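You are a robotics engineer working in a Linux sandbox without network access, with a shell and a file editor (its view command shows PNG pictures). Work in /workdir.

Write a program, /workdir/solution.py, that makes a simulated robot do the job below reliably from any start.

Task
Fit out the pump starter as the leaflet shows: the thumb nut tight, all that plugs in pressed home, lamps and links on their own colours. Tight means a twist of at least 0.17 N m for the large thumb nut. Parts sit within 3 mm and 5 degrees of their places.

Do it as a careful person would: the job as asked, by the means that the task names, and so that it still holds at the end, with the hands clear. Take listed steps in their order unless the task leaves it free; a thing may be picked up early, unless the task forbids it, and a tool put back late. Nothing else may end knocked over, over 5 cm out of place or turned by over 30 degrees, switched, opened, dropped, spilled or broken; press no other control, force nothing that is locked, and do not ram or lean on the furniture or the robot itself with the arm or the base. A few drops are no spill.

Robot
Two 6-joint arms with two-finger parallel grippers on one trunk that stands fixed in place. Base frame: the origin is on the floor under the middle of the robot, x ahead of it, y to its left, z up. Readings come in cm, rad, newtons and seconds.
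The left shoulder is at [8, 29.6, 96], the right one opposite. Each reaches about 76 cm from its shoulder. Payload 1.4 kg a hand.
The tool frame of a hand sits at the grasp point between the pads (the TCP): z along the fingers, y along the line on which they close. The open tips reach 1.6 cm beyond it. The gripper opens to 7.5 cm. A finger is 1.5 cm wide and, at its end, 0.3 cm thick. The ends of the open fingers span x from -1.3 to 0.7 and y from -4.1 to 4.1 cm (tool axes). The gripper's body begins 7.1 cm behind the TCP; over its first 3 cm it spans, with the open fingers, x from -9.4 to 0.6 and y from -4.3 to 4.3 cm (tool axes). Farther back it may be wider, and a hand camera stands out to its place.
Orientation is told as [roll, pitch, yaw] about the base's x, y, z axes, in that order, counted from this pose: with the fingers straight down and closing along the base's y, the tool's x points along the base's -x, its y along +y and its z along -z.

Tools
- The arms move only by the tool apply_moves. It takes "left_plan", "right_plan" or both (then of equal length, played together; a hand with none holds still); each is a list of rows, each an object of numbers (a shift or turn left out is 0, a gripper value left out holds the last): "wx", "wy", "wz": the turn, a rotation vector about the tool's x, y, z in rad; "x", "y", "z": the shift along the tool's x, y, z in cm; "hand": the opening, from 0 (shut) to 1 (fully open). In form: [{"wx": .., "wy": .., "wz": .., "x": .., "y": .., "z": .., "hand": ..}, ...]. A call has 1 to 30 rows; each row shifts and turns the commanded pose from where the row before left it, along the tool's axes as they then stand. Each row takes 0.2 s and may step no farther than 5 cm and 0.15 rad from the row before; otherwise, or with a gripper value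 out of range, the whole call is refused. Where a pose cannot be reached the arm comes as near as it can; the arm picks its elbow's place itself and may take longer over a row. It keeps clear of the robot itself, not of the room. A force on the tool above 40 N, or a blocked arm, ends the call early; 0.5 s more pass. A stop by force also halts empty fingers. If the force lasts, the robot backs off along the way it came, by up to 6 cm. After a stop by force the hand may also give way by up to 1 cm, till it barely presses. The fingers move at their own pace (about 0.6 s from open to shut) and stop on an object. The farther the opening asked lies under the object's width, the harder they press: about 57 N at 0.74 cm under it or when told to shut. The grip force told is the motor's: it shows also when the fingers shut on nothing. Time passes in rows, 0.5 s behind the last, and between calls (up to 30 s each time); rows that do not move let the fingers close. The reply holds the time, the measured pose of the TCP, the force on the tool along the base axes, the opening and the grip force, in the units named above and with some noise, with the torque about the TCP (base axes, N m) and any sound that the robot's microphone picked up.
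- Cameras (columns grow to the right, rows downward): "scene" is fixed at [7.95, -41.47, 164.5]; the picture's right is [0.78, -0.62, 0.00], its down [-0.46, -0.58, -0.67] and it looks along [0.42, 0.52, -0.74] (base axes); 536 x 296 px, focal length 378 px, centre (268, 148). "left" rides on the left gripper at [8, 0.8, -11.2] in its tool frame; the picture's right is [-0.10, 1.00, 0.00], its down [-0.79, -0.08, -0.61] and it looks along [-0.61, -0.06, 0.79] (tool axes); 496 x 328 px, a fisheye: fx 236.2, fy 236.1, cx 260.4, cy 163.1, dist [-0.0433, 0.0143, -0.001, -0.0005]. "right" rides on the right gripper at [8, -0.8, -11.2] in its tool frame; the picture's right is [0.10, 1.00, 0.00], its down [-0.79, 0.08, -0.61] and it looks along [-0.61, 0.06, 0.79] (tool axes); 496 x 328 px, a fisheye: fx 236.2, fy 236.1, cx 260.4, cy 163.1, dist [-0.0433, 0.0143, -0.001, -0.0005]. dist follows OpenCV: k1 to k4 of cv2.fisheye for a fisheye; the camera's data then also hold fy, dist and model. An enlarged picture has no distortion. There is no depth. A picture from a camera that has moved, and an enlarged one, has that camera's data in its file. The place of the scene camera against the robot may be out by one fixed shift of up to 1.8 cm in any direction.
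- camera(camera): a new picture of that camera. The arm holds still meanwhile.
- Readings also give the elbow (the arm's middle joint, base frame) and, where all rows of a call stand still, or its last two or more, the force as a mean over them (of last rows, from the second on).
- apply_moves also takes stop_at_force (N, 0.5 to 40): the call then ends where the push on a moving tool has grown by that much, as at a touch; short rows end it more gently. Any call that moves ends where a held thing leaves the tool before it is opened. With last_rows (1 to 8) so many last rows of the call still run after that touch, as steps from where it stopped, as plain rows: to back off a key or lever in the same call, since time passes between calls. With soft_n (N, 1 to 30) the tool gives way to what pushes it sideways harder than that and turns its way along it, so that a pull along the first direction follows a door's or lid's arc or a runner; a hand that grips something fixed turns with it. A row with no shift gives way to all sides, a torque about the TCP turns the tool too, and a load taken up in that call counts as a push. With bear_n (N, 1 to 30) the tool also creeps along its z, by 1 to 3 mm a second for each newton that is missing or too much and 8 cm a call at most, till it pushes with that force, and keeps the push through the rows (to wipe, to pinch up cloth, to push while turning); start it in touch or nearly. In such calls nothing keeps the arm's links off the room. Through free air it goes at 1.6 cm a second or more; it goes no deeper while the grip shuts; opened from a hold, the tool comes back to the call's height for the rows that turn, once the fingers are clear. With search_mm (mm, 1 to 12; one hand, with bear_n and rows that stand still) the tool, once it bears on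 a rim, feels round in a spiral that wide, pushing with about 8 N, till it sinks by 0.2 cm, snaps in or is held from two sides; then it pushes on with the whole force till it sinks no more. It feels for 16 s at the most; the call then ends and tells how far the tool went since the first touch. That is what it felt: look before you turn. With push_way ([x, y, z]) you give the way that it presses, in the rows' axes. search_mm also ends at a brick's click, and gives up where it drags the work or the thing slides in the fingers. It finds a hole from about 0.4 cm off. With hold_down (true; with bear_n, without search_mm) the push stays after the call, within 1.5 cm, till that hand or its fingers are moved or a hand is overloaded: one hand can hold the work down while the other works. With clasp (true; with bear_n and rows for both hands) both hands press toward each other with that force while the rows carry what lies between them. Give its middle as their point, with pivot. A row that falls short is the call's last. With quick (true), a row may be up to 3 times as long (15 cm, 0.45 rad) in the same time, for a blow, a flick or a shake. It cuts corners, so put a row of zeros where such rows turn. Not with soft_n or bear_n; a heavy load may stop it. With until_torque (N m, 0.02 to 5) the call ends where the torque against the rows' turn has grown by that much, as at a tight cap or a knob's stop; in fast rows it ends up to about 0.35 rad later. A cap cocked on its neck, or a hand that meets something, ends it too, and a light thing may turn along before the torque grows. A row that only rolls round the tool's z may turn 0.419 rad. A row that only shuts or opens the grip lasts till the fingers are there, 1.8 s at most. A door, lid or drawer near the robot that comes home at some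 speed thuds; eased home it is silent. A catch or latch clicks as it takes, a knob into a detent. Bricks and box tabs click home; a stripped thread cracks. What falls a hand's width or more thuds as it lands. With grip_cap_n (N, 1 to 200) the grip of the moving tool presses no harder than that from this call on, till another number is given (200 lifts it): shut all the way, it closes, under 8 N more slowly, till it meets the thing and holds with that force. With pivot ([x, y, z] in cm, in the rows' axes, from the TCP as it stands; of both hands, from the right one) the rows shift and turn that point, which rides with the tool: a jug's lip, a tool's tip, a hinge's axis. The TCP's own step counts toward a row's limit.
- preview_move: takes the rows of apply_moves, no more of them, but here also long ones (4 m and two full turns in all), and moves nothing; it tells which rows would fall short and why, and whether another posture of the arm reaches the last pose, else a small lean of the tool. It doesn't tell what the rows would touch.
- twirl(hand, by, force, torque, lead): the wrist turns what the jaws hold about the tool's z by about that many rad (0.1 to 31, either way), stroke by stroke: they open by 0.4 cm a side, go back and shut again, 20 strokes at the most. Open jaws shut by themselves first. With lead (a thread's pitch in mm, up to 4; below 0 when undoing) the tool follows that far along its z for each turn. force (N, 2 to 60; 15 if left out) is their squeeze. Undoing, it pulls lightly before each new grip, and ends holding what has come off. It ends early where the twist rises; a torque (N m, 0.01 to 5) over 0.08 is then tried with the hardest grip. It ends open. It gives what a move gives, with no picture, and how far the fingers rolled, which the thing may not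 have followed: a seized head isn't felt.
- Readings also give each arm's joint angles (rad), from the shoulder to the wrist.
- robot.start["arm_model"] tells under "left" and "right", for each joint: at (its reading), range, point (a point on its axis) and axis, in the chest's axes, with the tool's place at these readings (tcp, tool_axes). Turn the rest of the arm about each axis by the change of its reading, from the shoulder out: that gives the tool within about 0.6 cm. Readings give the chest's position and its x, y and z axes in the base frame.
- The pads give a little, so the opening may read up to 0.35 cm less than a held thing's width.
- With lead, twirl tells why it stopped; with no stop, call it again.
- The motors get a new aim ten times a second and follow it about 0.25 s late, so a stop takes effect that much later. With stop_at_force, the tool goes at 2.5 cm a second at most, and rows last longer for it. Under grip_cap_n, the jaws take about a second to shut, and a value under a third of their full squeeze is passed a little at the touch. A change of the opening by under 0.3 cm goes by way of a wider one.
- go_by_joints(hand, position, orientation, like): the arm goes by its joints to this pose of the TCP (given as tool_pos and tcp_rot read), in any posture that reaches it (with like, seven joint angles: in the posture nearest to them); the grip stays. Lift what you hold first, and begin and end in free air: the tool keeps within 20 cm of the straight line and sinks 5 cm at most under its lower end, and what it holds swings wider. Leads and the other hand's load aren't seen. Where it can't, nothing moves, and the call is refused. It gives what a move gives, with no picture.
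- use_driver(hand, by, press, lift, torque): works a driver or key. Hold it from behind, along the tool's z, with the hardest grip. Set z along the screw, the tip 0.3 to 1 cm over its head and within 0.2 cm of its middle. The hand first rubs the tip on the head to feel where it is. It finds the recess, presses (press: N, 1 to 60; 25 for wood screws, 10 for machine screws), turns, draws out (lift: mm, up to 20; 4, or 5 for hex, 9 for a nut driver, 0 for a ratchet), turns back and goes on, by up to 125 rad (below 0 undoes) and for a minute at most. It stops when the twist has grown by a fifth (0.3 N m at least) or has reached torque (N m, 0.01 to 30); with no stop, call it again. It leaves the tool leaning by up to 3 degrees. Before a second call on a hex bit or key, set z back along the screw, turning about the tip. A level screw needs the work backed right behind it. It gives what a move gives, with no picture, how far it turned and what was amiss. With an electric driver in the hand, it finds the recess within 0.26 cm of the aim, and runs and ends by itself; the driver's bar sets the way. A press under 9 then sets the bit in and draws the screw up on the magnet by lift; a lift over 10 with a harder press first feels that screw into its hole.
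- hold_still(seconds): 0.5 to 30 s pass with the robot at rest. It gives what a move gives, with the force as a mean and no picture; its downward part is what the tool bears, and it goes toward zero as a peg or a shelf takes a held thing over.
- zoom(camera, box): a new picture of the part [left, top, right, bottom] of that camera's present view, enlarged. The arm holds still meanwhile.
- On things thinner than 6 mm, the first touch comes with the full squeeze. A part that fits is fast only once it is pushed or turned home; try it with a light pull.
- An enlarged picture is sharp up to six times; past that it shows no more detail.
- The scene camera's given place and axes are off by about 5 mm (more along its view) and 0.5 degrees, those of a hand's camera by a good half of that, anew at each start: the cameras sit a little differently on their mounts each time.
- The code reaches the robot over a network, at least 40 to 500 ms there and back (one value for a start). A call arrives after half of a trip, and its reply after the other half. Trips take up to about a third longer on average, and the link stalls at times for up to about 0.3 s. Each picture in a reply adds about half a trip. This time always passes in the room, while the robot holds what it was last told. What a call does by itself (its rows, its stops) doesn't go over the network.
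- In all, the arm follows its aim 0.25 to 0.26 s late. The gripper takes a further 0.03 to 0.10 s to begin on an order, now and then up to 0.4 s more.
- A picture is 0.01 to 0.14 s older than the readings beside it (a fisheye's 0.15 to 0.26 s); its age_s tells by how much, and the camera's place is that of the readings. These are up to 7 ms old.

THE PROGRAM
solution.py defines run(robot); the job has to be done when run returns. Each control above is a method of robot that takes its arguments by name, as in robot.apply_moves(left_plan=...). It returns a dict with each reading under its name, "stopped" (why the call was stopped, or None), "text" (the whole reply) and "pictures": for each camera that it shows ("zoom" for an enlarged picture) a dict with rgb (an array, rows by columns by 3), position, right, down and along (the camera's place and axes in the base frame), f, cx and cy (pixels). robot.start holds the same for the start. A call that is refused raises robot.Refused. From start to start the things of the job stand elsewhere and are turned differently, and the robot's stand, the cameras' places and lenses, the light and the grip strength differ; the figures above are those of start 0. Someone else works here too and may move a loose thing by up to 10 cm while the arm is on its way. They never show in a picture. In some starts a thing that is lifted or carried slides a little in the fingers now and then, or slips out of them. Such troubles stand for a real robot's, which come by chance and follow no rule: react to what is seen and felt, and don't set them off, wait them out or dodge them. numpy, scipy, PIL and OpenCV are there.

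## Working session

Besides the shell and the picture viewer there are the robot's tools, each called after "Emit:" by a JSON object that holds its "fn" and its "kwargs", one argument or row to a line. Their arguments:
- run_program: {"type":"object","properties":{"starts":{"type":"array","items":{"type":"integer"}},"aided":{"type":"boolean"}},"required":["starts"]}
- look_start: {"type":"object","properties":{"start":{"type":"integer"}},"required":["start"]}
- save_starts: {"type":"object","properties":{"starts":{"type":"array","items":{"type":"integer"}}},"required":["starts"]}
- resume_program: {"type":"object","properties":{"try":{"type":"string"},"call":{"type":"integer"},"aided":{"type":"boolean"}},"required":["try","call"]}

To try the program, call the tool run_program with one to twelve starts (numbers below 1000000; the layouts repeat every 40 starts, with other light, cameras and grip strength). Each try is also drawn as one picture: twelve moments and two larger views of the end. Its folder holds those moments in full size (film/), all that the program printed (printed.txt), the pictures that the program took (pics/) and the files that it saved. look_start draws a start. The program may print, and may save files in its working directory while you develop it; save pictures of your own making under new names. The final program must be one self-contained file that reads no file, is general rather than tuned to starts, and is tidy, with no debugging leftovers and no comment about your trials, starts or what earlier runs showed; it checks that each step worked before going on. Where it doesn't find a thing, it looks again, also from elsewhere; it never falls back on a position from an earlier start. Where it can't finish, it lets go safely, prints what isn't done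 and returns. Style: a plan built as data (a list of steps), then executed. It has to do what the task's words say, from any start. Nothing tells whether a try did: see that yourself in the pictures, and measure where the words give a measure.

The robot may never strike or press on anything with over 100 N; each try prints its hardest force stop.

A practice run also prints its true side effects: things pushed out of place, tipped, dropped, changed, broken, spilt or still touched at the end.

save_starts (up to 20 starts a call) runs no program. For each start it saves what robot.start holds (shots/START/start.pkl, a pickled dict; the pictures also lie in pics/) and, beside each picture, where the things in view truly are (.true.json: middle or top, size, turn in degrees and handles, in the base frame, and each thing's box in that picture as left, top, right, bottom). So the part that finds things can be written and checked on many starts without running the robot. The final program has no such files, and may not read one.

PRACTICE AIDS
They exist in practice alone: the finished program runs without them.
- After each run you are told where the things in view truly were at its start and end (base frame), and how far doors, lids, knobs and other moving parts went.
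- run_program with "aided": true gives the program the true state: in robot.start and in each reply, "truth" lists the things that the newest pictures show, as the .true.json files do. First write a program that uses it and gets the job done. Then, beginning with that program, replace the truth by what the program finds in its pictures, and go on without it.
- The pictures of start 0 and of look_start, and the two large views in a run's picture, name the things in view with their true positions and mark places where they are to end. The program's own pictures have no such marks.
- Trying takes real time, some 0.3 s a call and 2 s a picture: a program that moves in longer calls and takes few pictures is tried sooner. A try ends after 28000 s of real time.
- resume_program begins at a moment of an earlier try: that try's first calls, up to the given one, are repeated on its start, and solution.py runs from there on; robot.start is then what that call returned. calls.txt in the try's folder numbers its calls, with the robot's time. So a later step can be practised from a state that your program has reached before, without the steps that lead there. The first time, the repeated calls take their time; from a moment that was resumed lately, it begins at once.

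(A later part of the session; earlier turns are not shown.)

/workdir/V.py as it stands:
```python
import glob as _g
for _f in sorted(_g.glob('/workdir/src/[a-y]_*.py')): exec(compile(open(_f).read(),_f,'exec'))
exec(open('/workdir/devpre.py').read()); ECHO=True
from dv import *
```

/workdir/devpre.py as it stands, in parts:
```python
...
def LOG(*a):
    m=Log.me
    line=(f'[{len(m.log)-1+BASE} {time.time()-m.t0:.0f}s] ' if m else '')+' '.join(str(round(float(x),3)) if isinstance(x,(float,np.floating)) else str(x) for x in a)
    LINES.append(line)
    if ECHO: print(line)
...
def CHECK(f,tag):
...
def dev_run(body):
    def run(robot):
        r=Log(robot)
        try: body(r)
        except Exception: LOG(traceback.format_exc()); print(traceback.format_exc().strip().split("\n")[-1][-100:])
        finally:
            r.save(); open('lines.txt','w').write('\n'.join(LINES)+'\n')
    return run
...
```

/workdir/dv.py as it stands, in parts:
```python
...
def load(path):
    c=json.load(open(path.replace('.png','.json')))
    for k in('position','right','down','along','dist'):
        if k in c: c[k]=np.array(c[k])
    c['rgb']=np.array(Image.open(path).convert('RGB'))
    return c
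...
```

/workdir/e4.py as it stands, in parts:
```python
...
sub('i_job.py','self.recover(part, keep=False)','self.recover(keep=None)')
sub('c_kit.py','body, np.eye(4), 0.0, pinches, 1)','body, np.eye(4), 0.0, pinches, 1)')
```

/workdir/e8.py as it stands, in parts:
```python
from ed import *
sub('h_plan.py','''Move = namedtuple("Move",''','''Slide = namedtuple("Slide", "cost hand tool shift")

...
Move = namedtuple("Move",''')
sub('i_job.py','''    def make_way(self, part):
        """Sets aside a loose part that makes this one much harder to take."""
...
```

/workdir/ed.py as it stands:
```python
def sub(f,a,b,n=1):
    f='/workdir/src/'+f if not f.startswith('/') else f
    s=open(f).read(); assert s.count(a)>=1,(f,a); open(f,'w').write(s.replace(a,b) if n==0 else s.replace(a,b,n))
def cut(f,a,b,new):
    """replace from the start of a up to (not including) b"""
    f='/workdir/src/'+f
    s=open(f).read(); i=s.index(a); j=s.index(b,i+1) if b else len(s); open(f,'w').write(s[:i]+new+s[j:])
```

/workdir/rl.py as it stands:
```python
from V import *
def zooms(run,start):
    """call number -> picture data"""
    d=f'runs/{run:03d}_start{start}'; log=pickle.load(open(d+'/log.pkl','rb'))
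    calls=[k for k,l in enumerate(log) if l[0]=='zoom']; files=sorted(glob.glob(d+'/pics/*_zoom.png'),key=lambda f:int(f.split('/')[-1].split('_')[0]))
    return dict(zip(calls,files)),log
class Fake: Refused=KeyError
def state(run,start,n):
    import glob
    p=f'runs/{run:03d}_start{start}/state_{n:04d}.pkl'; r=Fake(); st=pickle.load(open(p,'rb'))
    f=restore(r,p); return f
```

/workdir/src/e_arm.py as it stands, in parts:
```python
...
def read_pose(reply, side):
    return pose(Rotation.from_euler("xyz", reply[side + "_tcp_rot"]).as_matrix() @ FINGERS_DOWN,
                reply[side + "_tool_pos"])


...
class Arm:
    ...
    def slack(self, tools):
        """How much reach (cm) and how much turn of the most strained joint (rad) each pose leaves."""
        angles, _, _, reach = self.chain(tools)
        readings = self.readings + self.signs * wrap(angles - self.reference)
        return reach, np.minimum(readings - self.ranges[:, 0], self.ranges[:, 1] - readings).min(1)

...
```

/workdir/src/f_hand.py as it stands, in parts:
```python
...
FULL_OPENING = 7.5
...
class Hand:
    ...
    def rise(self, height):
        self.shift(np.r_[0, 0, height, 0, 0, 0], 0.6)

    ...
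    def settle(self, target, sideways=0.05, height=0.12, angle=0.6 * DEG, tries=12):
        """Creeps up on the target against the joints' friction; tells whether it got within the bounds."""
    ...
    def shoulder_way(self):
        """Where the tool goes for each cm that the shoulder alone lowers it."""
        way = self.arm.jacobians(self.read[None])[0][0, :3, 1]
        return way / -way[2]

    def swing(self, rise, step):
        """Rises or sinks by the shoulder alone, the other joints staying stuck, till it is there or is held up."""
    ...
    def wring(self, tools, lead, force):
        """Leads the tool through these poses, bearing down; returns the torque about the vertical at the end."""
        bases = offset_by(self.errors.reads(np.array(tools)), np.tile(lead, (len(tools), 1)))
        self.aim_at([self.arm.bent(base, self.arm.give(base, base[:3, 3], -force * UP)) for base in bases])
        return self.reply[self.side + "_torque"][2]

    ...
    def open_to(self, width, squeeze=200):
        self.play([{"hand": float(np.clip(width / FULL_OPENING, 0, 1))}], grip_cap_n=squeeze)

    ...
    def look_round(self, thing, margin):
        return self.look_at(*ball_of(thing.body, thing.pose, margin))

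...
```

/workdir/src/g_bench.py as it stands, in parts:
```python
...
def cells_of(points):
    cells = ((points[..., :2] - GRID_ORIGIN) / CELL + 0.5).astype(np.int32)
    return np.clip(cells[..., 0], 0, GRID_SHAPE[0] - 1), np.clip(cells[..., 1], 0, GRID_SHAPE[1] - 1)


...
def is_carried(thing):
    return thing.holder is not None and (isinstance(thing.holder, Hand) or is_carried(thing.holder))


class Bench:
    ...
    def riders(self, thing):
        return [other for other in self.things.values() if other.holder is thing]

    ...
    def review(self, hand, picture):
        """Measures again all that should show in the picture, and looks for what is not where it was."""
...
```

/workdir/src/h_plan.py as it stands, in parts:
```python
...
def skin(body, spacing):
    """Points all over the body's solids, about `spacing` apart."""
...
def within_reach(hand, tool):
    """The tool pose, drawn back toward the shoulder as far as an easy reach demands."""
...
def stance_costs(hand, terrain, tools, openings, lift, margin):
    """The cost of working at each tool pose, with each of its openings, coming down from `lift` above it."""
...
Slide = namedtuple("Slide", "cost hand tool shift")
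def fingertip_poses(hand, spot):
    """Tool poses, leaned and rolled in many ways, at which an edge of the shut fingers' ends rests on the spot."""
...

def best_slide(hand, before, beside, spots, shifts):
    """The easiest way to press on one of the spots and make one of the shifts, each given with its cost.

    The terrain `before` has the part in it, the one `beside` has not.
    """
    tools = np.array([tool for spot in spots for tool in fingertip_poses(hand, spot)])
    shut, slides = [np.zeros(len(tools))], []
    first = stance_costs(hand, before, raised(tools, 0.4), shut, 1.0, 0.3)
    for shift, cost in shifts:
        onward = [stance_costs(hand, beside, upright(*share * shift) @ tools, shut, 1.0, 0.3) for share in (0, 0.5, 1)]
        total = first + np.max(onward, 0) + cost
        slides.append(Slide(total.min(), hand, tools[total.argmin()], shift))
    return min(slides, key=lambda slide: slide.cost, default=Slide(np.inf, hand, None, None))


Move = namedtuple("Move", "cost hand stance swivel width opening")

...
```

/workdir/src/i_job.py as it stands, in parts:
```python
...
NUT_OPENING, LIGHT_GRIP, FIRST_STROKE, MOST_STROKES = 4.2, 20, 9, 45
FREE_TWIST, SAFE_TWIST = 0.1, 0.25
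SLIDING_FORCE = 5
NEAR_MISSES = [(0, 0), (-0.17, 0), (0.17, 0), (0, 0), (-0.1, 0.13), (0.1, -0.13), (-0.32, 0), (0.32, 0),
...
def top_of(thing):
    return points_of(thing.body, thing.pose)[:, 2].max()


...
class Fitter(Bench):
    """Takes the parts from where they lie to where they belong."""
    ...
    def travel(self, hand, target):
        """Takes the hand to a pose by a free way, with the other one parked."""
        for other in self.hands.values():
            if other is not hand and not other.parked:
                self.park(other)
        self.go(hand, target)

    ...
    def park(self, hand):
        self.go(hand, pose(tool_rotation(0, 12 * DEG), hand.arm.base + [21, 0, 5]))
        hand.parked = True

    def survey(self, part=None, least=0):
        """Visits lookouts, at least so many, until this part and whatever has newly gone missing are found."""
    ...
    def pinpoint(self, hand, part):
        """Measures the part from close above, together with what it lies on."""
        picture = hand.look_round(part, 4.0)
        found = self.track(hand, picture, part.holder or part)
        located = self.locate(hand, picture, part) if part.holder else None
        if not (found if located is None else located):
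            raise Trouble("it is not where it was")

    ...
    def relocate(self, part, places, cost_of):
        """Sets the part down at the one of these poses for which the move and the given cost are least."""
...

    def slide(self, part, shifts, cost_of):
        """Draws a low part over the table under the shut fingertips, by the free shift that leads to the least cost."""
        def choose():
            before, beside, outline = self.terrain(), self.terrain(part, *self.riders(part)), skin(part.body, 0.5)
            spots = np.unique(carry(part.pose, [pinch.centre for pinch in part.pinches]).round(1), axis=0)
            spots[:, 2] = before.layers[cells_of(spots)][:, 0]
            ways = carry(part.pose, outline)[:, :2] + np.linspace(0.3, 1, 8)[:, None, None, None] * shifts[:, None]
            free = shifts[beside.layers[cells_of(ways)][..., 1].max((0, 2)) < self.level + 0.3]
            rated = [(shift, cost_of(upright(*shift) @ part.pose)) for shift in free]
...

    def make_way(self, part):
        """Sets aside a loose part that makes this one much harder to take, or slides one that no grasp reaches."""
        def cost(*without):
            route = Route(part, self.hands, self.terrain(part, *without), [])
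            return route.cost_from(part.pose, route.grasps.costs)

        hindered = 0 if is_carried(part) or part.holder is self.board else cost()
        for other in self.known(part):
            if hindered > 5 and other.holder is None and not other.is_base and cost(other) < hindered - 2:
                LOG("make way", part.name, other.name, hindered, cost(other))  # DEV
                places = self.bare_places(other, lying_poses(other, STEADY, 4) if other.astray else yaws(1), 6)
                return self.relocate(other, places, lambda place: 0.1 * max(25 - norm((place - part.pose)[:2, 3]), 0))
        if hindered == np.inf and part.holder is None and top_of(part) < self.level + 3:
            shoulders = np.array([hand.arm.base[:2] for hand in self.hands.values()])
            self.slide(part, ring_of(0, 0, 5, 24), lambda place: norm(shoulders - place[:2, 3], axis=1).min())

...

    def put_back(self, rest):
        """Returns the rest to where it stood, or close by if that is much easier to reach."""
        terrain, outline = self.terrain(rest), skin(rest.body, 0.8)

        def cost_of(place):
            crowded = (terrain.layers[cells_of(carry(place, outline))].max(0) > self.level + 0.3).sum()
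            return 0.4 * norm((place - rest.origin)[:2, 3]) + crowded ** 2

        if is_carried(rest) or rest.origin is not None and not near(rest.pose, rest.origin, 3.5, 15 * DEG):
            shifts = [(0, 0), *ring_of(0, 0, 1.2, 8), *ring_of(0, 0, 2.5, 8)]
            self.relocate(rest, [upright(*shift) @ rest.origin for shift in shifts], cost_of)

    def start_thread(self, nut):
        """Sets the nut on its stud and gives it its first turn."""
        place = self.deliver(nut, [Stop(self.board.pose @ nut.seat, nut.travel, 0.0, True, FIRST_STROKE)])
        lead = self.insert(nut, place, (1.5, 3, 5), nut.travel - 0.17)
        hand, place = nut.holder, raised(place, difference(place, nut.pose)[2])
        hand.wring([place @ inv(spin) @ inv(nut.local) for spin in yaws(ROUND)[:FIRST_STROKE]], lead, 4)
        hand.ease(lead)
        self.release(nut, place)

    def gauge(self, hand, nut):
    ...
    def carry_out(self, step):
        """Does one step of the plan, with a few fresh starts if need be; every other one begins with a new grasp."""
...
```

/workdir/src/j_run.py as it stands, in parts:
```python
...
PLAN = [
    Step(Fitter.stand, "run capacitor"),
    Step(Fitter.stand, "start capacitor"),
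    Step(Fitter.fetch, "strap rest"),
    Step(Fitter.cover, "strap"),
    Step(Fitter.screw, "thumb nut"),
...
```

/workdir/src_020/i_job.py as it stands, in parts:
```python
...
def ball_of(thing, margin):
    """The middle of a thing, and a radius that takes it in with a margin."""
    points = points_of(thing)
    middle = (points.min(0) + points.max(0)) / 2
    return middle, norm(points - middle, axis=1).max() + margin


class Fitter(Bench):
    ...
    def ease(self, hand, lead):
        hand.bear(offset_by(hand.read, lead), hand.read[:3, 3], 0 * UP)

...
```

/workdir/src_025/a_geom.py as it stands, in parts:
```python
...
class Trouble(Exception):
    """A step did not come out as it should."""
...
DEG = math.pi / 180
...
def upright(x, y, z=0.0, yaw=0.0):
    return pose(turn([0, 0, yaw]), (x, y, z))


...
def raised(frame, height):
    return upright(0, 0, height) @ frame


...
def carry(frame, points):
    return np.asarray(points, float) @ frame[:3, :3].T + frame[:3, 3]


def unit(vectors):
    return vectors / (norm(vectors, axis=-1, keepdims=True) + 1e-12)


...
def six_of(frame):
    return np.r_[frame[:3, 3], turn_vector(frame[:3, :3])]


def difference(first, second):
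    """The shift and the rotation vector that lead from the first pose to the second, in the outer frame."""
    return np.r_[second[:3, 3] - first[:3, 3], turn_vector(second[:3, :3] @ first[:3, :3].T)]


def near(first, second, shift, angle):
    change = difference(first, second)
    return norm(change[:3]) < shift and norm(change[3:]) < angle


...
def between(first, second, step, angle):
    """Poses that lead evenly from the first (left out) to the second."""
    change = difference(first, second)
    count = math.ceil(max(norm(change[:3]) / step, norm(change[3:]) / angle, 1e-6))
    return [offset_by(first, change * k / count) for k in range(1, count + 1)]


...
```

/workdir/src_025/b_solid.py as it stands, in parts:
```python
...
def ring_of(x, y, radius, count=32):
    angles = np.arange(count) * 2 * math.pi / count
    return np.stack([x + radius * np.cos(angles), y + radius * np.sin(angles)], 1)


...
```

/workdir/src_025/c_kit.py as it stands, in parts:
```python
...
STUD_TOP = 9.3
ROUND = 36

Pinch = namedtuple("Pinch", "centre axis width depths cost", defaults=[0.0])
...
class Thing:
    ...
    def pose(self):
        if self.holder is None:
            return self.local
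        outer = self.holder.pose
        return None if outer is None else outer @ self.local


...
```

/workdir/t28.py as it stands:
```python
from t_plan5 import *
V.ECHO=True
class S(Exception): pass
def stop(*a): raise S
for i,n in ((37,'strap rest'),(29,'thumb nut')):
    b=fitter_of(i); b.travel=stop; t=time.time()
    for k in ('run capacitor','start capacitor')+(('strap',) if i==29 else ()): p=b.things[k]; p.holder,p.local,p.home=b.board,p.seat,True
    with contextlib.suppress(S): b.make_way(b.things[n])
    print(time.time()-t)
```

```bash
cd /workdir && export OMP_NUM_THREADS=1 && cat > e9.py <<'E'
from ed import *
cut('h_plan.py','def best_slide(','Move = namedtuple("Move",','''def best_slide(hand, before, beside, spots, lag, shift):
    """The easiest way to press on a part, by `lag` behind one of the spots, and shift it over the table.

    The terrain `before` has the part in it, the one `beside` has not.
    """
    tools = upright(*-lag * unit(shift)) @ np.array([tool for spot in spots for tool in fingertip_poses(hand, spot)])
    shut = [np.zeros(len(tools))]
    costs = np.max([stance_costs(hand, beside, upright(*share * shift) @ tools, shut, 1, 0.3) for share in (0, 0.5, 1)], 0)
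    costs += stance_costs(hand, before, raised(tools, 0.7), shut, 1, 0.3)
    return Slide(costs.min(), hand, tools[costs.argmin()], shift)


''')
cut('i_job.py','    def slide(self, part, shifts, cost_of):','    def make_way(','''    def plan_slide(self, part, shifts, cost_of):
        """Of the shifts for which the table is free, the one with the least cost, and how to make it.

        The rest is pressed on a rib; other parts are pressed behind their middle, lest they tip.
        """
        before, beside, outline = self.terrain(), self.terrain(part, *self.riders(part)), skin(part.body, 0.5)
        top = np.r_[ball_of(part.body, part.pose, 0)[0][:2], top_of(part)]
        spots, lag = (carry(part.pose, RIB_ENDS), 0.0) if part.is_base else ([top], 0.5)
        ways = carry(part.pose, outline)[:, :2] + np.linspace(0.3, 1, 8)[:, None, None, None] * shifts[:, None]
        free = shifts[beside.layers[cells_of(ways)][..., 0].max((0, 2)) < self.level + 0.3]
        slides = [best_slide(hand, before, beside, spots, lag, shift) for hand in self.hands.values() for shift in free]
        slides = [slide for slide in slides if slide.cost < np.inf]
        if not slides:
            raise Trouble("no finger can slide it")
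        return min(slides, key=lambda slide: slide.cost + cost_of(upright(*slide.shift) @ part.pose))

    def slide(self, part, shifts, cost_of):
        """Draws a low part over the table under the shut fingertips."""
        _, hand, tool, shift = self.plan_slide(part, shifts, cost_of)
        LOG("slide", part.name, _, hand.side, shift, six_of(tool), tool[:3, 2])  # DEV
        stance = inv(part.pose) @ tool
        self.travel(hand, within_reach(hand, raised(tool, 4.0)))
        hand.open_to(0, LIGHT_GRIP)
        for height in (2.0, 0.8, 0.3):
            self.pinpoint(hand, part)
            hand.settle(upright(*-height * hand.shoulder_way()) @ part.pose @ stance, 0.25 * height, 0.2, 1.5 * DEG)
        lead, tool = difference(hand.read, hand.aim), part.pose @ stance
        LOG("hover", difference(tool, hand.pose))  # DEV
        hand.swing(tool[2, 3] - 0.15 - hand.pose[2, 3], 0.007)
        hand.wring([tool] * 3, lead, SLIDING_FORCE)
        for step in between(tool, upright(*shift) @ tool, 1.0, 1):
            if hand.pose[2, 3] > tool[2, 3] - 0.8:
                hand.wring(between(hand.pose, step, 0.2, 1), lead, SLIDING_FORCE)
            LOG("slid", difference(tool, hand.pose), hand.force)  # DEV
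        part.origin = part.pose if part.origin is None else part.origin
        part.local, part.astray = upright(*0.85 * (hand.pose - tool)[:2, 3]) @ part.pose, not part.is_base
        hand.ease(lead)
        hand.rise(3.0)
        hand.open_to(FULL_OPENING)
        self.review(hand, hand.look_round(part, 6.0))

''')
sub('i_job.py','SLIDING_FORCE = 5','SLIDING_FORCE = 4')
sub('i_job.py','''        for step in between(tool, upright(*shift) @ tool, 1.0, 1):
            if hand.pose[2, 3] > tool[2, 3] - 0.8:
                hand.wring(between(hand.pose, step, 0.2, 1), lead, SLIDING_FORCE)
''','''        for stretch in np.array_split(between(tool, upright(*shift) @ tool, 0.2, 1), 4):
            if hand.pose[2, 3] > tool[2, 3] - 0.8:
                hand.wring(stretch, lead, SLIDING_FORCE)
''')
sub('c_kit.py','ROUND = 36\n','RIB_ENDS = [(x, y, 1.7) for x in (-1.55, 1.55) for y in (-1.7, 1.7)]\nROUND = 36\n')
cut('i_job.py','    def put_back(self, rest):','    def start_thread(','''    def put_back(self, rest):
        """Returns the rest to where it stood, or close by if that is much easier to reach; slides it the last bit."""
        terrain, outline = self.terrain(rest), skin(rest.body, 0.8)

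        def cost_of(place):
            crowded = (terrain.layers[cells_of(carry(place, outline))].max(0) > self.level + 0.3).sum()
            away = norm((place - rest.origin)[:2, 3])
            return 0.4 * away + 8 * (away > 3) + crowded ** 2

        def is_back(shift):
            return rest.origin is None or rest.pose is not None and near(rest.pose, rest.origin, shift, 20 * DEG)

        if is_carried(rest) or not is_back(3.5):
            shifts = [(0, 0), *(shift for radius in (1.2, 2.5, 4.0, 5.5) for shift in ring_of(0, 0, radius, 8))]
            self.relocate(rest, [upright(*shift) @ rest.origin for shift in shifts], cost_of)
        if not is_back(3.8):
            self.slide(rest, (rest.origin - rest.pose)[:2, 3] * [[0.35], [0.5], [0.65]], cost_of)
        if not is_back(4.3):
            raise Trouble("it is not back in its place")

''')
E
python e9.py && python build.py x0.py && python t28.py && cat > x3.py <<'E'
def body(r):
    f=Fitter(r); f.survey(least=4)
    rest,nut=f.things['strap rest'],f.things['thumb nut']
    far=rest.pose[0,3]>76
    for s in (PLAN[:4]+PLAN[5:6] if far else PLAN[:6]):
        f.carry_out(s); CHECK(f,'done')
    for h in f.hands.values(): f.park(h)
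run=dev_run(body)
E
python build.py x3.py
```

```text
slide strap rest 5.642 right [-4.83  -1.294] [ 76.002 -14.382  76.672   1.669   1.456   0.841] [ 0.858 -0.117 -0.5  ]
9.535407781600952
slide thumb nut 3.147 right [ 1.294 -4.83 ] [69.241 -2.377 76.482  1.371  2.078  0.969] [ 0.704  0.301 -0.643]
0.6622381210327148
```

Emit:
{"fn": "run_program", "kwargs": {
  "starts": [37,77,117,29,69,149,124,142]
}}

```text
start 37: the program ran to its end; ended at 902 s after 512 calls; force stops 0; side effects: none; picture: runs/029_start37/film.png
truly, at the start (base frame, cm): start capacitor middle [65.0, 33.7, 77.6], turned -88.0 degrees; run capacitor middle [66.1, 25.7, 77.6], turned -98.0 degrees; capacitor strap middle [78.5, -12.7, 76.0], turned -83.0 degrees; fuse carrier middle [56.6, 35.5, 76.5], turned -90.0 degrees; plug-in relay middle [48.8, 35.5, 76.7], turned -90.0 degrees; fuse carrier middle [56.6, 29.9, 76.5], turned -90.0 degrees; plug-in relay middle [48.8, 29.9, 76.7], turned -90.0 degrees; red pilot lamp middle [51.6, -17.7, 76.3], turned -95.0 degrees; red link plug middle [45.2, -21.8, 76.2], turned -95.0 degrees; yellow pilot lamp middle [51.2, -22.1, 76.3], turned -95.0 degrees; yellow link plug middle [46.0, -12.6, 76.2], turned -95.0 degrees; green pilot lamp middle [51.9, -13.3, 76.3], turned -95.0 degrees; blue link plug middle [45.6, -17.2, 76.2], turned -95.0 degrees; large thumb nut middle [46.6, -6.4, 74.7], turned -122.0 degrees; lamp block middle [48.6, -17.5, 74.7], turned -95.0 degrees; fuse block middle [53.0, 32.7, 74.7], turned -90.0 degrees
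truly, at the end (base frame, cm): start capacitor middle [65.1, 15.8, 78.8], turned -175.0 degrees; run capacitor middle [65.1, 9.4, 78.8], turned -133.0 degrees; capacitor strap middle [65.1, 12.6, 82.1], turned -90.0 degrees; fuse carrier middle [56.6, 35.5, 76.5], turned -90.0 degrees; plug-in relay middle [48.8, 35.5, 76.7], turned -90.0 degrees; fuse carrier middle [56.6, 29.9, 76.5], turned -90.0 degrees; plug-in relay middle [48.8, 29.9, 76.7], turned -90.0 degrees; red pilot lamp middle [51.6, -17.7, 76.3], turned -95.0 degrees; red link plug middle [45.2, -21.8, 76.2], turned -95.0 degrees; yellow pilot lamp middle [51.2, -22.1, 76.3], turned -95.0 degrees; yellow link plug middle [46.0, -12.6, 76.2], turned -95.0 degrees; green pilot lamp middle [51.9, -13.3, 76.3], turned -95.0 degrees; blue link plug middle [45.6, -17.2, 76.2], turned -95.0 degrees; large thumb nut middle [46.6, -6.4, 74.7], turned -122.0 degrees; brown mailer left front ear middle [41.8, -39.5, 74.1], turned to -0.0 degrees (shut 90.0, open 0.0); brown mailer left inner wall middle [50.5, -31.6, 74.1], turned to 0.0 degrees (shut 90.0, open 0.0)
truly, parts that move: brown mailer left front ear turns from 90 (shut) to 0 (open) degrees: -0 at the start, -0 to -0 on the way, -0 at the end; brown mailer left inner wall turns from 90 (shut) to 0 (open) degrees: 0 at the start, 0 to 0 on the way, 0 at the end; brown mailer left lid wing turns from 90 (shut) to 0 (open) degrees: 0 at the start, 0 to 0 on the way, 0 at the end
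strap rest: no grasp leads to its place
strap rest: it is not back in its place

start 77: the program ran to its end; ended at 938 s after 566 calls; force stops 0; side effects: none; picture: runs/029_start77/film.png
truly, at the start (base frame, cm): start capacitor middle [65.0, 33.7, 77.6], turned -88.0 degrees; run capacitor middle [66.1, 25.7, 77.6], turned -98.0 degrees; capacitor strap middle [78.5, -12.7, 76.0], turned -83.0 degrees; fuse carrier middle [56.6, 35.5, 76.5], turned -90.0 degrees; plug-in relay middle [48.8, 35.5, 76.7], turned -90.0 degrees; fuse carrier middle [56.6, 29.9, 76.5], turned -90.0 degrees; plug-in relay middle [48.8, 29.9, 76.7], turned -90.0 degrees; red pilot lamp middle [51.6, -17.7, 76.3], turned -95.0 degrees; red link plug middle [45.2, -21.8, 76.2], turned -95.0 degrees; yellow pilot lamp middle [51.2, -22.1, 76.3], turned -95.0 degrees; yellow link plug middle [46.0, -12.6, 76.2], turned -95.0 degrees; green pilot lamp middle [51.9, -13.3, 76.3], turned -95.0 degrees; blue link plug middle [45.6, -17.2, 76.2], turned -95.0 degrees; large thumb nut middle [46.6, -6.4, 74.7], turned -122.0 degrees; fuse block middle [53.0, 32.7, 74.7], turned -90.0 degrees; lamp block middle [48.6, -17.5, 74.7], turned -95.0 degrees
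truly, at the end (base frame, cm): start capacitor middle [65.1, 15.8, 78.8], turned -126.0 degrees; run capacitor middle [65.1, 9.4, 78.8], turned -172.0 degrees; capacitor strap middle [79.4, -12.5, 76.0], turned -82.0 degrees; fuse carrier middle [56.6, 35.5, 76.5], turned -90.0 degrees; plug-in relay middle [48.8, 35.5, 76.7], turned -90.0 degrees; fuse carrier middle [56.6, 29.9, 76.5], turned -90.0 degrees; plug-in relay middle [48.8, 29.9, 76.7], turned -90.0 degrees; red pilot lamp middle [51.6, -17.7, 76.3], turned -95.0 degrees; red link plug middle [45.2, -21.8, 76.2], turned -95.0 degrees; yellow pilot lamp middle [51.2, -22.1, 76.3], turned -95.0 degrees; yellow link plug middle [46.0, -12.6, 76.2], turned -95.0 degrees; green pilot lamp middle [51.9, -13.3, 76.3], turned -95.0 degrees; blue link plug middle [45.6, -17.2, 76.2], turned -95.0 degrees; large thumb nut middle [46.6, -6.4, 74.7], turned -122.0 degrees; strap rest middle [79.0, -12.5, 74.8], turned -85.0 degrees; lamp block middle [48.6, -17.5, 74.7], turned -95.0 degrees
truly, parts that move: brown mailer left front ear turns from 90 (shut) to 0 (open) degrees: -0 at the start, -0 to -0 on the way, -0 at the end; brown mailer left inner wall turns from 90 (shut) to 0 (open) degrees: 0 at the start, 0 to 0 on the way, 0 at the end; brown mailer left lid wing turns from 90 (shut) to 0 (open) degrees: 0 at the start, 0 to 0 on the way, 0 at the end
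run capacitor: the arm cannot line it up
strap rest: no grasp leads to its place
strap rest: no grasp leads to its place
strap rest: no grasp leads to its place
strap rest: no grasp leads to its place
strap rest: no grasp leads to its place
strap rest: no grasp leads to its place
strap rest: no grasp leads to its place
strap rest: no grasp leads to its place
strap rest: no grasp leads to its place
strap rest: no grasp leads to its place
<run_path>.Trouble: the strap rest could not be fitted

start 117: the program ran to its end; ended at 338 s after 130 calls; force stops 0; side effects: none; picture: runs/029_start117/film.png
truly, at the start (base frame, cm): start capacitor middle [65.0, 33.7, 77.6], turned -88.0 degrees; run capacitor middle [66.1, 25.7, 77.6], turned -98.0 degrees; capacitor strap middle [78.5, -12.7, 76.0], turned -83.0 degrees; fuse carrier middle [56.6, 35.5, 76.5], turned -90.0 degrees; plug-in relay middle [48.8, 35.5, 76.7], turned -90.0 degrees; fuse carrier middle [56.6, 29.9, 76.5], turned -90.0 degrees; plug-in relay middle [48.8, 29.9, 76.7], turned -90.0 degrees; red pilot lamp middle [51.6, -17.7, 76.3], turned -95.0 degrees; red link plug middle [45.2, -21.8, 76.2], turned -95.0 degrees; yellow pilot lamp middle [51.2, -22.1, 76.3], turned -95.0 degrees; yellow link plug middle [46.0, -12.6, 76.2], turned -95.0 degrees; green pilot lamp middle [51.9, -13.3, 76.3], turned -95.0 degrees; blue link plug middle [45.6, -17.2, 76.2], turned -95.0 degrees; large thumb nut middle [46.6, -6.4, 74.7], turned -122.0 degrees; fuse block middle [53.0, 32.7, 74.7], turned -90.0 degrees; lamp block middle [48.6, -17.5, 74.7], turned -95.0 degrees
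truly, at the end (base frame, cm): start capacitor middle [65.0, 33.7, 77.6], turned -88.0 degrees; run capacitor middle [64.3, 22.2, 76.4], turned -24.0 degrees; capacitor strap middle [78.5, -12.7, 76.0], turned -83.0 degrees; fuse carrier middle [56.6, 35.5, 76.5], turned -90.0 degrees; plug-in relay middle [48.8, 35.5, 76.7], turned -90.0 degrees; fuse carrier middle [56.6, 29.9, 76.5], turned -90.0 degrees; plug-in relay middle [48.8, 29.9, 76.7], turned -90.0 degrees; red pilot lamp middle [51.6, -17.7, 76.3], turned -95.0 degrees; red link plug middle [45.2, -21.8, 76.2], turned -95.0 degrees; yellow pilot lamp middle [51.2, -22.1, 76.3], turned -95.0 degrees; yellow link plug middle [46.0, -12.6, 76.2], turned -95.0 degrees; green pilot lamp middle [51.9, -13.3, 76.3], turned -95.0 degrees; blue link plug middle [45.6, -17.2, 76.2], turned -95.0 degrees; large thumb nut middle [46.6, -6.4, 74.7], turned -122.0 degrees; pump starter leaflet middle [82.4, 19.0, 87.3], turned -85.0 degrees; fuse block middle [53.0, 32.7, 74.7], turned -90.0 degrees
truly, parts that move: brown mailer left front ear turns from 90 (shut) to 0 (open) degrees: -0 at the start, -0 to -0 on the way, -0 at the end; brown mailer left inner wall turns from 90 (shut) to 0 (open) degrees: 0 at the start, 0 to 0 on the way, 0 at the end
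run capacitor: the hand was stopped on its way
run capacitor: no grasp leads to its place
run capacitor: no grasp leads to its place
run capacitor: no grasp leads to its place
run capacitor: no grasp leads to its place
run capacitor: no grasp leads to its place
run capacitor: no grasp leads to its place
run capacitor: no grasp leads to its place
run capacitor: no grasp leads to its place
run capacitor: no grasp leads to its place
<run_path>.Trouble: the run capacitor could not be fitted

start 29: the program ran to its end; ended at 703 s after 451 calls; force stops 0; side effects: none; picture: runs/029_start29/film.png
truly, at the start (base frame, cm): start capacitor middle [72.1, 28.7, 77.6], turned -96.0 degrees; run capacitor middle [65.8, 26.7, 77.6], turned -71.0 degrees; capacitor strap middle [67.1, -10.9, 76.0], turned -93.0 degrees; fuse carrier middle [54.8, 33.1, 76.5], turned -73.0 degrees; plug-in relay middle [47.4, 30.8, 76.7], turned -73.0 degrees; fuse carrier middle [56.5, 27.7, 76.5], turned -73.0 degrees; plug-in relay middle [49.0, 25.4, 76.7], turned -73.0 degrees; red pilot lamp middle [48.3, -9.8, 76.3], turned -65.0 degrees; red link plug middle [44.9, -16.6, 76.2], turned -65.0 degrees; yellow pilot lamp middle [50.2, -13.8, 76.3], turned -65.0 degrees; yellow link plug middle [40.9, -8.3, 76.2], turned -65.0 degrees; green pilot lamp middle [46.4, -5.9, 76.3], turned -65.0 degrees; blue link plug middle [42.9, -12.4, 76.2], turned -65.0 degrees; large thumb nut middle [70.3, -2.5, 74.7], turned -91.0 degrees; lamp block middle [45.6, -11.1, 74.7], turned -65.0 degrees; fuse block middle [52.2, 29.3, 74.7], turned -73.0 degrees
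truly, at the end (base frame, cm): start capacitor middle [65.1, 15.8, 78.8], turned -134.0 degrees; run capacitor middle [65.1, 9.4, 78.8], turned -51.0 degrees; capacitor strap middle [65.1, 12.6, 82.1], turned -90.0 degrees; fuse carrier middle [54.8, 33.1, 76.5], turned -73.0 degrees; plug-in relay middle [47.4, 30.8, 76.7], turned -73.0 degrees; fuse carrier middle [56.5, 27.7, 76.5], turned -73.0 degrees; plug-in relay middle [49.0, 25.4, 76.7], turned -73.0 degrees; red pilot lamp middle [48.3, -9.8, 76.3], turned -65.0 degrees; red link plug middle [44.9, -16.6, 76.2], turned -65.0 degrees; yellow pilot lamp middle [50.2, -13.8, 76.3], turned -65.0 degrees; yellow link plug middle [40.9, -8.3, 76.2], turned -65.0 degrees; green pilot lamp middle [46.4, -5.9, 76.3], turned -65.0 degrees; blue link plug middle [42.9, -12.4, 76.2], turned -65.0 degrees; large thumb nut middle [70.8, -2.5, 74.7], turned -93.0 degrees; lamp block middle [45.6, -11.1, 74.7], turned -65.0 degrees; strap rest middle [41.2, 2.6, 74.8], turned -128.0 degrees
truly, parts that move: brown mailer left front ear turns from 90 (shut) to 0 (open) degrees: -0 at the start, -0 to -0 on the way, -0 at the end; brown mailer left inner wall turns from 90 (shut) to 0 (open) degrees: 0 at the start, 0 to 0 on the way, 0 at the end
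thumb nut: no grasp leads to its place
thumb nut: it is not where it was
thumb nut: it is not where it was
thumb nut: no grasp leads to its place
thumb nut: the fingers did not close on it
thumb nut: the fingers do not get round it
thumb nut: no grasp leads to its place
thumb nut: no grasp leads to its place
thumb nut: no grasp leads to its place
thumb nut: no grasp leads to its place
<run_path>.Trouble: the thumb nut could not be fitted

start 69: the program ran to its end; ended at 1638 s after 1040 calls; force stops 0; side effects: none; picture: runs/029_start69/film.png
truly, at the start (base frame, cm): start capacitor middle [72.1, 28.7, 77.6], turned -96.0 degrees; run capacitor middle [65.8, 26.7, 77.6], turned -71.0 degrees; capacitor strap middle [67.1, -10.9, 76.0], turned -93.0 degrees; fuse carrier middle [54.8, 33.1, 76.5], turned -73.0 degrees; plug-in relay middle [47.4, 30.8, 76.7], turned -73.0 degrees; fuse carrier middle [56.5, 27.7, 76.5], turned -73.0 degrees; plug-in relay middle [49.0, 25.4, 76.7], turned -73.0 degrees; red pilot lamp middle [48.3, -9.8, 76.3], turned -65.0 degrees; red link plug middle [44.9, -16.6, 76.2], turned -65.0 degrees; yellow pilot lamp middle [50.2, -13.8, 76.3], turned -65.0 degrees; yellow link plug middle [40.9, -8.3, 76.2], turned -65.0 degrees; green pilot lamp middle [46.4, -5.9, 76.3], turned -65.0 degrees; blue link plug middle [42.9, -12.4, 76.2], turned -65.0 degrees; large thumb nut middle [70.3, -2.5, 74.7], turned -91.0 degrees; brown mailer left front ear middle [41.8, -39.5, 74.1], turned to -0.0 degrees (shut 90.0, open 0.0); brown mailer front wall middle [41.7, -51.0, 74.1], turned to 0.0 degrees (shut 90.0, open 0.0)
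truly, at the end (base frame, cm): start capacitor middle [65.1, 15.8, 78.8], turned -145.0 degrees; run capacitor middle [65.1, 9.4, 78.8], turned -10.0 degrees; capacitor strap middle [65.1, 12.6, 82.1], turned -88.0 degrees; fuse carrier middle [54.8, 33.1, 76.5], turned -73.0 degrees; plug-in relay middle [47.4, 30.8, 76.7], turned -73.0 degrees; fuse carrier middle [56.5, 27.7, 76.5], turned -73.0 degrees; plug-in relay middle [49.0, 25.4, 76.7], turned -73.0 degrees; red pilot lamp middle [48.3, -9.8, 76.3], turned -65.0 degrees; red link plug middle [44.9, -16.6, 76.2], turned -65.0 degrees; yellow pilot lamp middle [50.2, -13.8, 76.3], turned -65.0 degrees; yellow link plug middle [40.9, -8.3, 76.2], turned -65.0 degrees; green pilot lamp middle [46.4, -5.9, 76.3], turned -65.0 degrees; blue link plug middle [42.9, -12.4, 76.2], turned -65.0 degrees; large thumb nut middle [65.1, 12.6, 83.1], turned -63.0 degrees; brown mailer left front ear middle [41.8, -39.5, 74.1], turned to -0.0 degrees (shut 90.0, open 0.0); brown mailer left inner wall middle [50.5, -31.6, 74.1], turned to 0.0 degrees (shut 90.0, open 0.0)
truly, parts that move: brown mailer left front ear turns from 90 (shut) to 0 (open) degrees: -0 at the start, -0 to -0 on the way, -0 at the end; brown mailer front wall turns from 90 (shut) to 0 (open) degrees: 0 at the start, 0 to 0 on the way, 0 at the end; brown mailer left inner wall turns from 90 (shut) to 0 (open) degrees: 0 at the start, 0 to 0 on the way, 0 at the end
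run capacitor: it does not sit in its place
run capacitor: the fingers do not get round it
thumb nut: no grasp leads to its place

start 149: the program ran to its end; ended at 298 s after 148 calls; force stops 0; side effects: none; picture: runs/029_start149/film.png
truly, at the start (base frame, cm): start capacitor middle [72.1, 28.7, 77.6], turned -96.0 degrees; run capacitor middle [65.8, 26.7, 77.6], turned -71.0 degrees; capacitor strap middle [67.1, -10.9, 76.0], turned -93.0 degrees; fuse carrier middle [54.8, 33.1, 76.5], turned -73.0 degrees; plug-in relay middle [47.4, 30.8, 76.7], turned -73.0 degrees; fuse carrier middle [56.5, 27.7, 76.5], turned -73.0 degrees; plug-in relay middle [49.0, 25.4, 76.7], turned -73.0 degrees; red pilot lamp middle [48.3, -9.8, 76.3], turned -65.0 degrees; red link plug middle [44.9, -16.6, 76.2], turned -65.0 degrees; yellow pilot lamp middle [50.2, -13.8, 76.3], turned -65.0 degrees; yellow link plug middle [40.9, -8.3, 76.2], turned -65.0 degrees; green pilot lamp middle [46.4, -5.9, 76.3], turned -65.0 degrees; blue link plug middle [42.9, -12.4, 76.2], turned -65.0 degrees; large thumb nut middle [70.3, -2.5, 74.7], turned -91.0 degrees; lamp block middle [45.6, -11.1, 74.7], turned -65.0 degrees; fuse block middle [52.2, 29.3, 74.7], turned -73.0 degrees
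truly, at the end (base frame, cm): start capacitor middle [72.1, 28.7, 77.6], turned -96.0 degrees; run capacitor middle [45.5, 6.1, 75.8], turned -57.0 degrees; capacitor strap middle [67.1, -10.9, 76.0], turned -93.0 degrees; fuse carrier middle [54.8, 33.1, 76.5], turned -73.0 degrees; plug-in relay middle [47.4, 30.8, 76.7], turned -73.0 degrees; fuse carrier middle [56.5, 27.7, 76.5], turned -73.0 degrees; plug-in relay middle [49.0, 25.4, 76.7], turned -73.0 degrees; red pilot lamp middle [48.3, -9.8, 76.3], turned -65.0 degrees; red link plug middle [44.9, -16.6, 76.2], turned -65.0 degrees; yellow pilot lamp middle [50.2, -13.8, 76.3], turned -65.0 degrees; yellow link plug middle [40.9, -8.3, 76.2], turned -65.0 degrees; green pilot lamp middle [46.4, -5.9, 76.3], turned -65.0 degrees; blue link plug middle [42.9, -12.4, 76.2], turned -65.0 degrees; large thumb nut middle [70.3, -2.5, 74.7], turned -91.0 degrees; lamp block middle [45.6, -11.1, 74.7], turned -65.0 degrees; fuse block middle [52.2, 29.3, 74.7], turned -73.0 degrees
truly, parts that move: brown mailer left front ear turns from 90 (shut) to 0 (open) degrees: -0 at the start, -0 to -0 on the way, -0 at the end; brown mailer left inner wall turns from 90 (shut) to 0 (open) degrees: 0 at the start, 0 to 0 on the way, 0 at the end
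run capacitor: the hand was stopped on its way
run capacitor: no grasp leads to its place
run capacitor: no grasp leads to its place
run capacitor: no grasp leads to its place
run capacitor: no grasp leads to its place
run capacitor: no grasp leads to its place
run capacitor: no grasp leads to its place
run capacitor: no grasp leads to its place
run capacitor: no grasp leads to its place
run capacitor: no grasp leads to its place
<run_path>.Trouble: the run capacitor could not be fitted

start 124: the program ran to its end; ended at 1010 s after 645 calls; force stops 0; side effects: none; picture: runs/029_start124/film.png
truly, at the start (base frame, cm): start capacitor middle [51.2, 32.7, 77.6], turned -108.0 degrees; run capacitor middle [64.8, 25.5, 77.6], turned -60.0 degrees; capacitor strap middle [66.4, -15.5, 76.0], turned -107.0 degrees; fuse carrier middle [47.3, 23.7, 76.5], turned -80.0 degrees; plug-in relay middle [39.6, 22.3, 76.7], turned -80.0 degrees; fuse carrier middle [48.3, 18.2, 76.5], turned -80.0 degrees; plug-in relay middle [40.6, 16.8, 76.7], turned -80.0 degrees; red pilot lamp middle [47.2, -1.8, 76.3], turned -65.0 degrees; red link plug middle [43.7, -8.5, 76.2], turned -65.0 degrees; yellow pilot lamp middle [49.1, -5.8, 76.3], turned -65.0 degrees; yellow link plug middle [39.8, -0.2, 76.2], turned -65.0 degrees; green pilot lamp middle [45.3, 2.2, 76.3], turned -65.0 degrees; blue link plug middle [41.8, -4.4, 76.2], turned -65.0 degrees; large thumb nut middle [59.2, -5.5, 74.7], turned -124.0 degrees; brown mailer left front ear middle [41.8, -39.5, 74.1], turned to -0.0 degrees (shut 90.0, open 0.0); brown mailer front wall middle [41.7, -51.0, 74.1], turned to 0.0 degrees (shut 90.0, open 0.0)
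truly, at the end (base frame, cm): start capacitor middle [65.1, 15.8, 78.8], turned -131.0 degrees; run capacitor middle [65.1, 9.4, 78.8], turned -36.0 degrees; capacitor strap middle [65.1, 12.6, 82.1], turned -89.0 degrees; fuse carrier middle [47.3, 23.7, 76.5], turned -80.0 degrees; plug-in relay middle [39.6, 22.3, 76.7], turned -80.0 degrees; fuse carrier middle [48.3, 18.2, 76.5], turned -80.0 degrees; plug-in relay middle [40.6, 16.8, 76.7], turned -80.0 degrees; red pilot lamp middle [47.2, -1.8, 76.3], turned -65.0 degrees; red link plug middle [43.7, -8.5, 76.2], turned -65.0 degrees; yellow pilot lamp middle [49.1, -5.8, 76.3], turned -65.0 degrees; yellow link plug middle [39.8, -0.2, 76.2], turned -65.0 degrees; green pilot lamp middle [45.3, 2.2, 76.3], turned -65.0 degrees; blue link plug middle [41.8, -4.4, 76.2], turned -65.0 degrees; large thumb nut middle [65.1, 12.6, 83.1], turned 172.0 degrees; brown mailer left front ear middle [41.8, -39.5, 74.1], turned to -0.0 degrees (shut 90.0, open 0.0); fuse block middle [44.2, 20.3, 74.7], turned -80.0 degrees
truly, parts that move: brown mailer left front ear turns from 90 (shut) to 0 (open) degrees: -0 at the start, -0 to -0 on the way, -0 at the end; brown mailer front wall turns from 90 (shut) to 0 (open) degrees: 0 at the start, 0 to 0 on the way, 0 at the end; brown mailer left inner wall turns from 90 (shut) to 0 (open) degrees: 0 at the start, 0 to 0 on the way, 0 at the end

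start 142: the program ran to its end; ended at 1113 s after 781 calls; force stops 2, the hardest at 40 N; side effects: none; picture: runs/029_start142/film.png
truly, at the start (base frame, cm): start capacitor middle [67.0, 37.6, 77.6], turned -76.0 degrees; run capacitor middle [56.7, 22.9, 77.6], turned -84.0 degrees; capacitor strap middle [67.9, -17.1, 76.0], turned -94.0 degrees; fuse carrier middle [53.2, 35.6, 76.5], turned -94.0 degrees; plug-in relay middle [45.4, 36.2, 76.7], turned -94.0 degrees; fuse carrier middle [52.7, 30.0, 76.5], turned -94.0 degrees; plug-in relay middle [45.0, 30.6, 76.7], turned -94.0 degrees; red pilot lamp middle [46.2, -3.6, 76.3], turned -83.0 degrees; red link plug middle [40.7, -8.9, 76.2], turned -83.0 degrees; yellow pilot lamp middle [46.7, -8.0, 76.3], turned -83.0 degrees; yellow link plug middle [39.7, 0.3, 76.2], turned -83.0 degrees; green pilot lamp middle [45.7, 0.7, 76.3], turned -83.0 degrees; blue link plug middle [40.2, -4.3, 76.2], turned -83.0 degrees; large thumb nut middle [56.4, -5.6, 74.7], turned -93.0 degrees; brown mailer left front ear middle [41.8, -39.5, 74.1], turned to -0.0 degrees (shut 90.0, open 0.0); brown mailer front wall middle [41.7, -51.0, 74.1], turned to 0.0 degrees (shut 90.0, open 0.0)
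truly, at the end (base frame, cm): start capacitor middle [65.1, 15.8, 78.8], turned -175.0 degrees; run capacitor middle [65.1, 9.4, 78.8], turned -121.0 degrees; capacitor strap middle [65.1, 12.6, 82.1], turned -88.0 degrees; fuse carrier middle [53.2, 35.6, 76.5], turned -94.0 degrees; plug-in relay middle [45.4, 36.2, 76.7], turned -94.0 degrees; fuse carrier middle [52.7, 30.0, 76.5], turned -94.0 degrees; plug-in relay middle [45.0, 30.6, 76.7], turned -94.0 degrees; red pilot lamp middle [46.2, -3.6, 76.3], turned -83.0 degrees; red link plug middle [40.7, -8.9, 76.2], turned -83.0 degrees; yellow pilot lamp middle [46.7, -8.0, 76.3], turned -83.0 degrees; yellow link plug middle [39.7, 0.3, 76.2], turned -83.0 degrees; green pilot lamp middle [45.6, 0.7, 76.3], turned -86.0 degrees; blue link plug middle [40.2, -4.3, 76.2], turned -83.0 degrees; large thumb nut middle [65.1, 12.6, 83.1], turned -60.0 degrees; strap rest middle [47.7, 4.8, 75.9], turned -52.0 degrees; lamp block middle [43.2, -4.0, 74.7], turned -83.0 degrees
truly, parts that move: brown mailer left front ear turns from 90 (shut) to 0 (open) degrees: -0 at the start, -0 to -0 on the way, -0 at the end; brown mailer front wall turns from 90 (shut) to 0 (open) degrees: 0 at the start, 0 to 0 on the way, 0 at the end; brown mailer left inner wall turns from 90 (shut) to 0 (open) degrees: 0 at the start, 0 to 0 on the way, 0 at the end
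run capacitor: the arm cannot line it up
run capacitor: the hand was stopped on its way
strap rest: the hand was stopped on its way
RecursionError: maximum recursion depth exceeded
```

```bash
cd /workdir && for s in 117 149 142 77; do n=$(./L 29 $s 'TROUBLE' | head -1 | sed -E 's/^\[([0-9]+).*/\1/'); echo "== $s $n"; W=170 ./L 29 $s '.' | awk -F'[][]' -v a=$((n-45)) -v b=$((n+1)) '$2>=a && $2<=b' | grep -vE 'track|CHECK' | tail -14; done
```

```text
== 117 54
[30] taking run capacitor 7.629 left 4 1.0 [66.379 26.444 79.36 .063 2.443 -.023]
[30] path right 1 .75
[31] path left 1 1.11
[35] taking run capacitor 7.612 left 4 1.0 [66.179 26.128 79.36 .064 2.443 -.023]
[45] settled [-.023 .003 -.076 -.003 -.003 .004]
[46] closed 3.38 3.5 54.9 [-.001 .02 -.06 .001 .002 .001]
[51] lifted [-.261 .003 2.357 .003 .014 -.]
[53] grip run capacitor .81 122 False [-.018 -.016 -.043 .005 -.003 -.004]
[53] placing False 7.042 4
[53] path left 3 1.08
[54] STOPPED stopped in row 9 (left hand): the held thing left the tool; the commanded pose is now the measured one
[54] SAID ['stopped in row 9 (left hand): the held thing left the tool; the commanded pose is now the measured one']
[54] 
[54] TROUBLE run capacitor the hand was stopped on its way
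== 149 116
[90] taking run capacitor 6.426 right 4 1.0 [45.38 7.75 78.908 -.374 2.068 .216]
[90] path left 1 .9
[91] path right 1 1.15
[95] taking run capacitor 6.962 right 4 1.0 [45.399 7.687 78.908 -.376 2.068 .217]
[107] settled [-.025 -.054 -.011 -. .001 -.002]
[108] closed 3.38 3.5 51.9 [-.016 .091 .06 .002 -.001 .007]
[113] lifted [.176 .147 3.129 .01 -.009 .004]
[115] grip run capacitor .77 113 True [.124 -.041 -.214 -.003 .044 .008]
[115] placing True 4.669 4
[115] path right 3 .93
[116] STOPPED stopped in row 10 (right hand): the held thing left the tool; the commanded pose is now the measured one
[116] SAID ['stopped in row 10 (right hand): the held thing left the tool; the commanded pose is now the measured one']
[116] 
[116] TROUBLE run capacitor the hand was stopped on its way
== 142 84
[53] settled [.045 -.01 -.043 -.001 .001 -.001]
[54] closed 3.37 3.5 52.8 [-.011 -.008 -.009 . -. -.]
[58] lifted [-.291 .02 2.64 .002 .008 -.003]
[61] grip run capacitor .79 114 False [-.007 -.023 -.012 -.001 -.002 .002]
[61] placing True 5.147 4
[61] path left 3 1.04
[65] grip run capacitor .75 46 False [-.002 -.001 .003 . -.001 -.001]
[72] grip run capacitor .86 124 False [-.002 -.008 .009 .001 -.002 -.001]
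[84] lined up [-.03 -.051 -1.243 -.003 .003 -.004]
[84] 
[84] TROUBLE run capacitor the arm cannot line it up
== 77 111
[74] path left 1 .89
[75] path right 1 1.17
[79] taking run capacitor 5.734 right 4 1.0 [46.119 8.154 79.755 -1.193 1.816 .689]
[91] settled [.002 -.06 -.02 .004 .002 .003]
[92] closed 3.4 3.5 55.3 [.032 .052 .028 .003 -.003 .001]
[97] lifted [-.015 -.116 2.846 -. -.001 -.001]
[99] grip run capacitor .74 107 False [.05 -.039 .02 .003 .002 -.004]
[99] placing True 3.777 4
[99] path right 3 .97
[102] grip run capacitor .89 56 False [.007 .001 -.006 . .001 .]
[107] grip run capacitor .82 122 False [.072 .004 -.075 -.001 .005 .002]
[111] lined up [-.057 -.06 -.602 -.005 .004 .001]
[111] 
[111] TROUBLE run capacitor the arm cannot line it up
```

```bash
cd /workdir && export OMP_NUM_THREADS=1 && cat > t30.py <<'E'
from rl import *
run,s,a,b=map(int,sys.argv[1:5]); side=sys.argv[5]
log=pickle.load(open(f'runs/{run:03d}_start{s}/log.pkl','rb'))
f=state(run,s,int(sorted(glob.glob(f'runs/{run:03d}_start{s}/state_*'))[0][-8:-4])); arm=f.hands[side].arm
for k in range(a,b+1):
    n,kw,r=log[k]
    if n!='apply_moves': print(k,n); continue
    rows=kw.get(side+'_plan',[]); T=read_pose(r,side); P=read_pose(log[k-1][2],side)
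    tot=sum(np.array([x.get(q,0) for q in 'xyz']) for x in rows)
    print(k,len(rows),'cmd',(P[:3,:3]@tot).round(2),'pos',T[:3,3].round(2),'reach %.2f'%arm.slack(T[None])[0][0],'F',r[side+'_force'],r[side+'_width'],r['stopped'] or '',[l for l in r['text'].split('\n') if 'short' in l or 'reach' in l][:1])
E
python t30.py 29 142 62 84 left | cut -c1-170; python t30.py 29 77 100 111 right | cut -c1-170
```

```text
Traceback (most recent call last):
  File "/workdir/t30.py", line 2, in <module>
    run,s,a,b=map(int,sys.argv[1:5]); side=sys.argv[5]
                      ^^^
NameError: name 'sys' is not defined. Did you forget to import 'sys'?
Traceback (most recent call last):
  File "/workdir/t30.py", line 2, in <module>
    run,s,a,b=map(int,sys.argv[1:5]); side=sys.argv[5]
                      ^^^
NameError: name 'sys' is not defined. Did you forget to import 'sys'?
```

```bash
cd /workdir && export OMP_NUM_THREADS=1 && sed -i '1a import sys' t30.py; python t30.py 29 142 62 84 left | cut -c1-170; python t30.py 29 77 100 111 right | cut -c1-170
```

```text
Traceback (most recent call last):
  File "/workdir/t30.py", line 9, in <module>
    rows=kw.get(side+'_plan',[]); T=read_pose(r,side); P=read_pose(log[k-1][2],side)
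                                                         ~~~~~~~~~^^^^^^^^^^^^^^^^^^
  File "/workdir/src/e_arm.py", line 4, in read_pose
    return pose(Rotation.from_euler("xyz", reply[side + "_tcp_rot"]).as_matrix() @ FINGERS_DOWN,
                                           ~~~~~^^^^^^^^^^^^^^^^^^^
KeyError: 'left_tcp_rot'
Traceback (most recent call last):
  File "/workdir/t30.py", line 9, in <module>
    rows=kw.get(side+'_plan',[]); T=read_pose(r,side); P=read_pose(log[k-1][2],side)
                                                         ~~~~~~~~~^^^^^^^^^^^^^^^^^^
  File "/workdir/src/e_arm.py", line 4, in read_pose
    return pose(Rotation.from_euler("xyz", reply[side + "_tcp_rot"]).as_matrix() @ FINGERS_DOWN,
                                           ~~~~~^^^^^^^^^^^^^^^^^^^
KeyError: 'right_tcp_rot'
```

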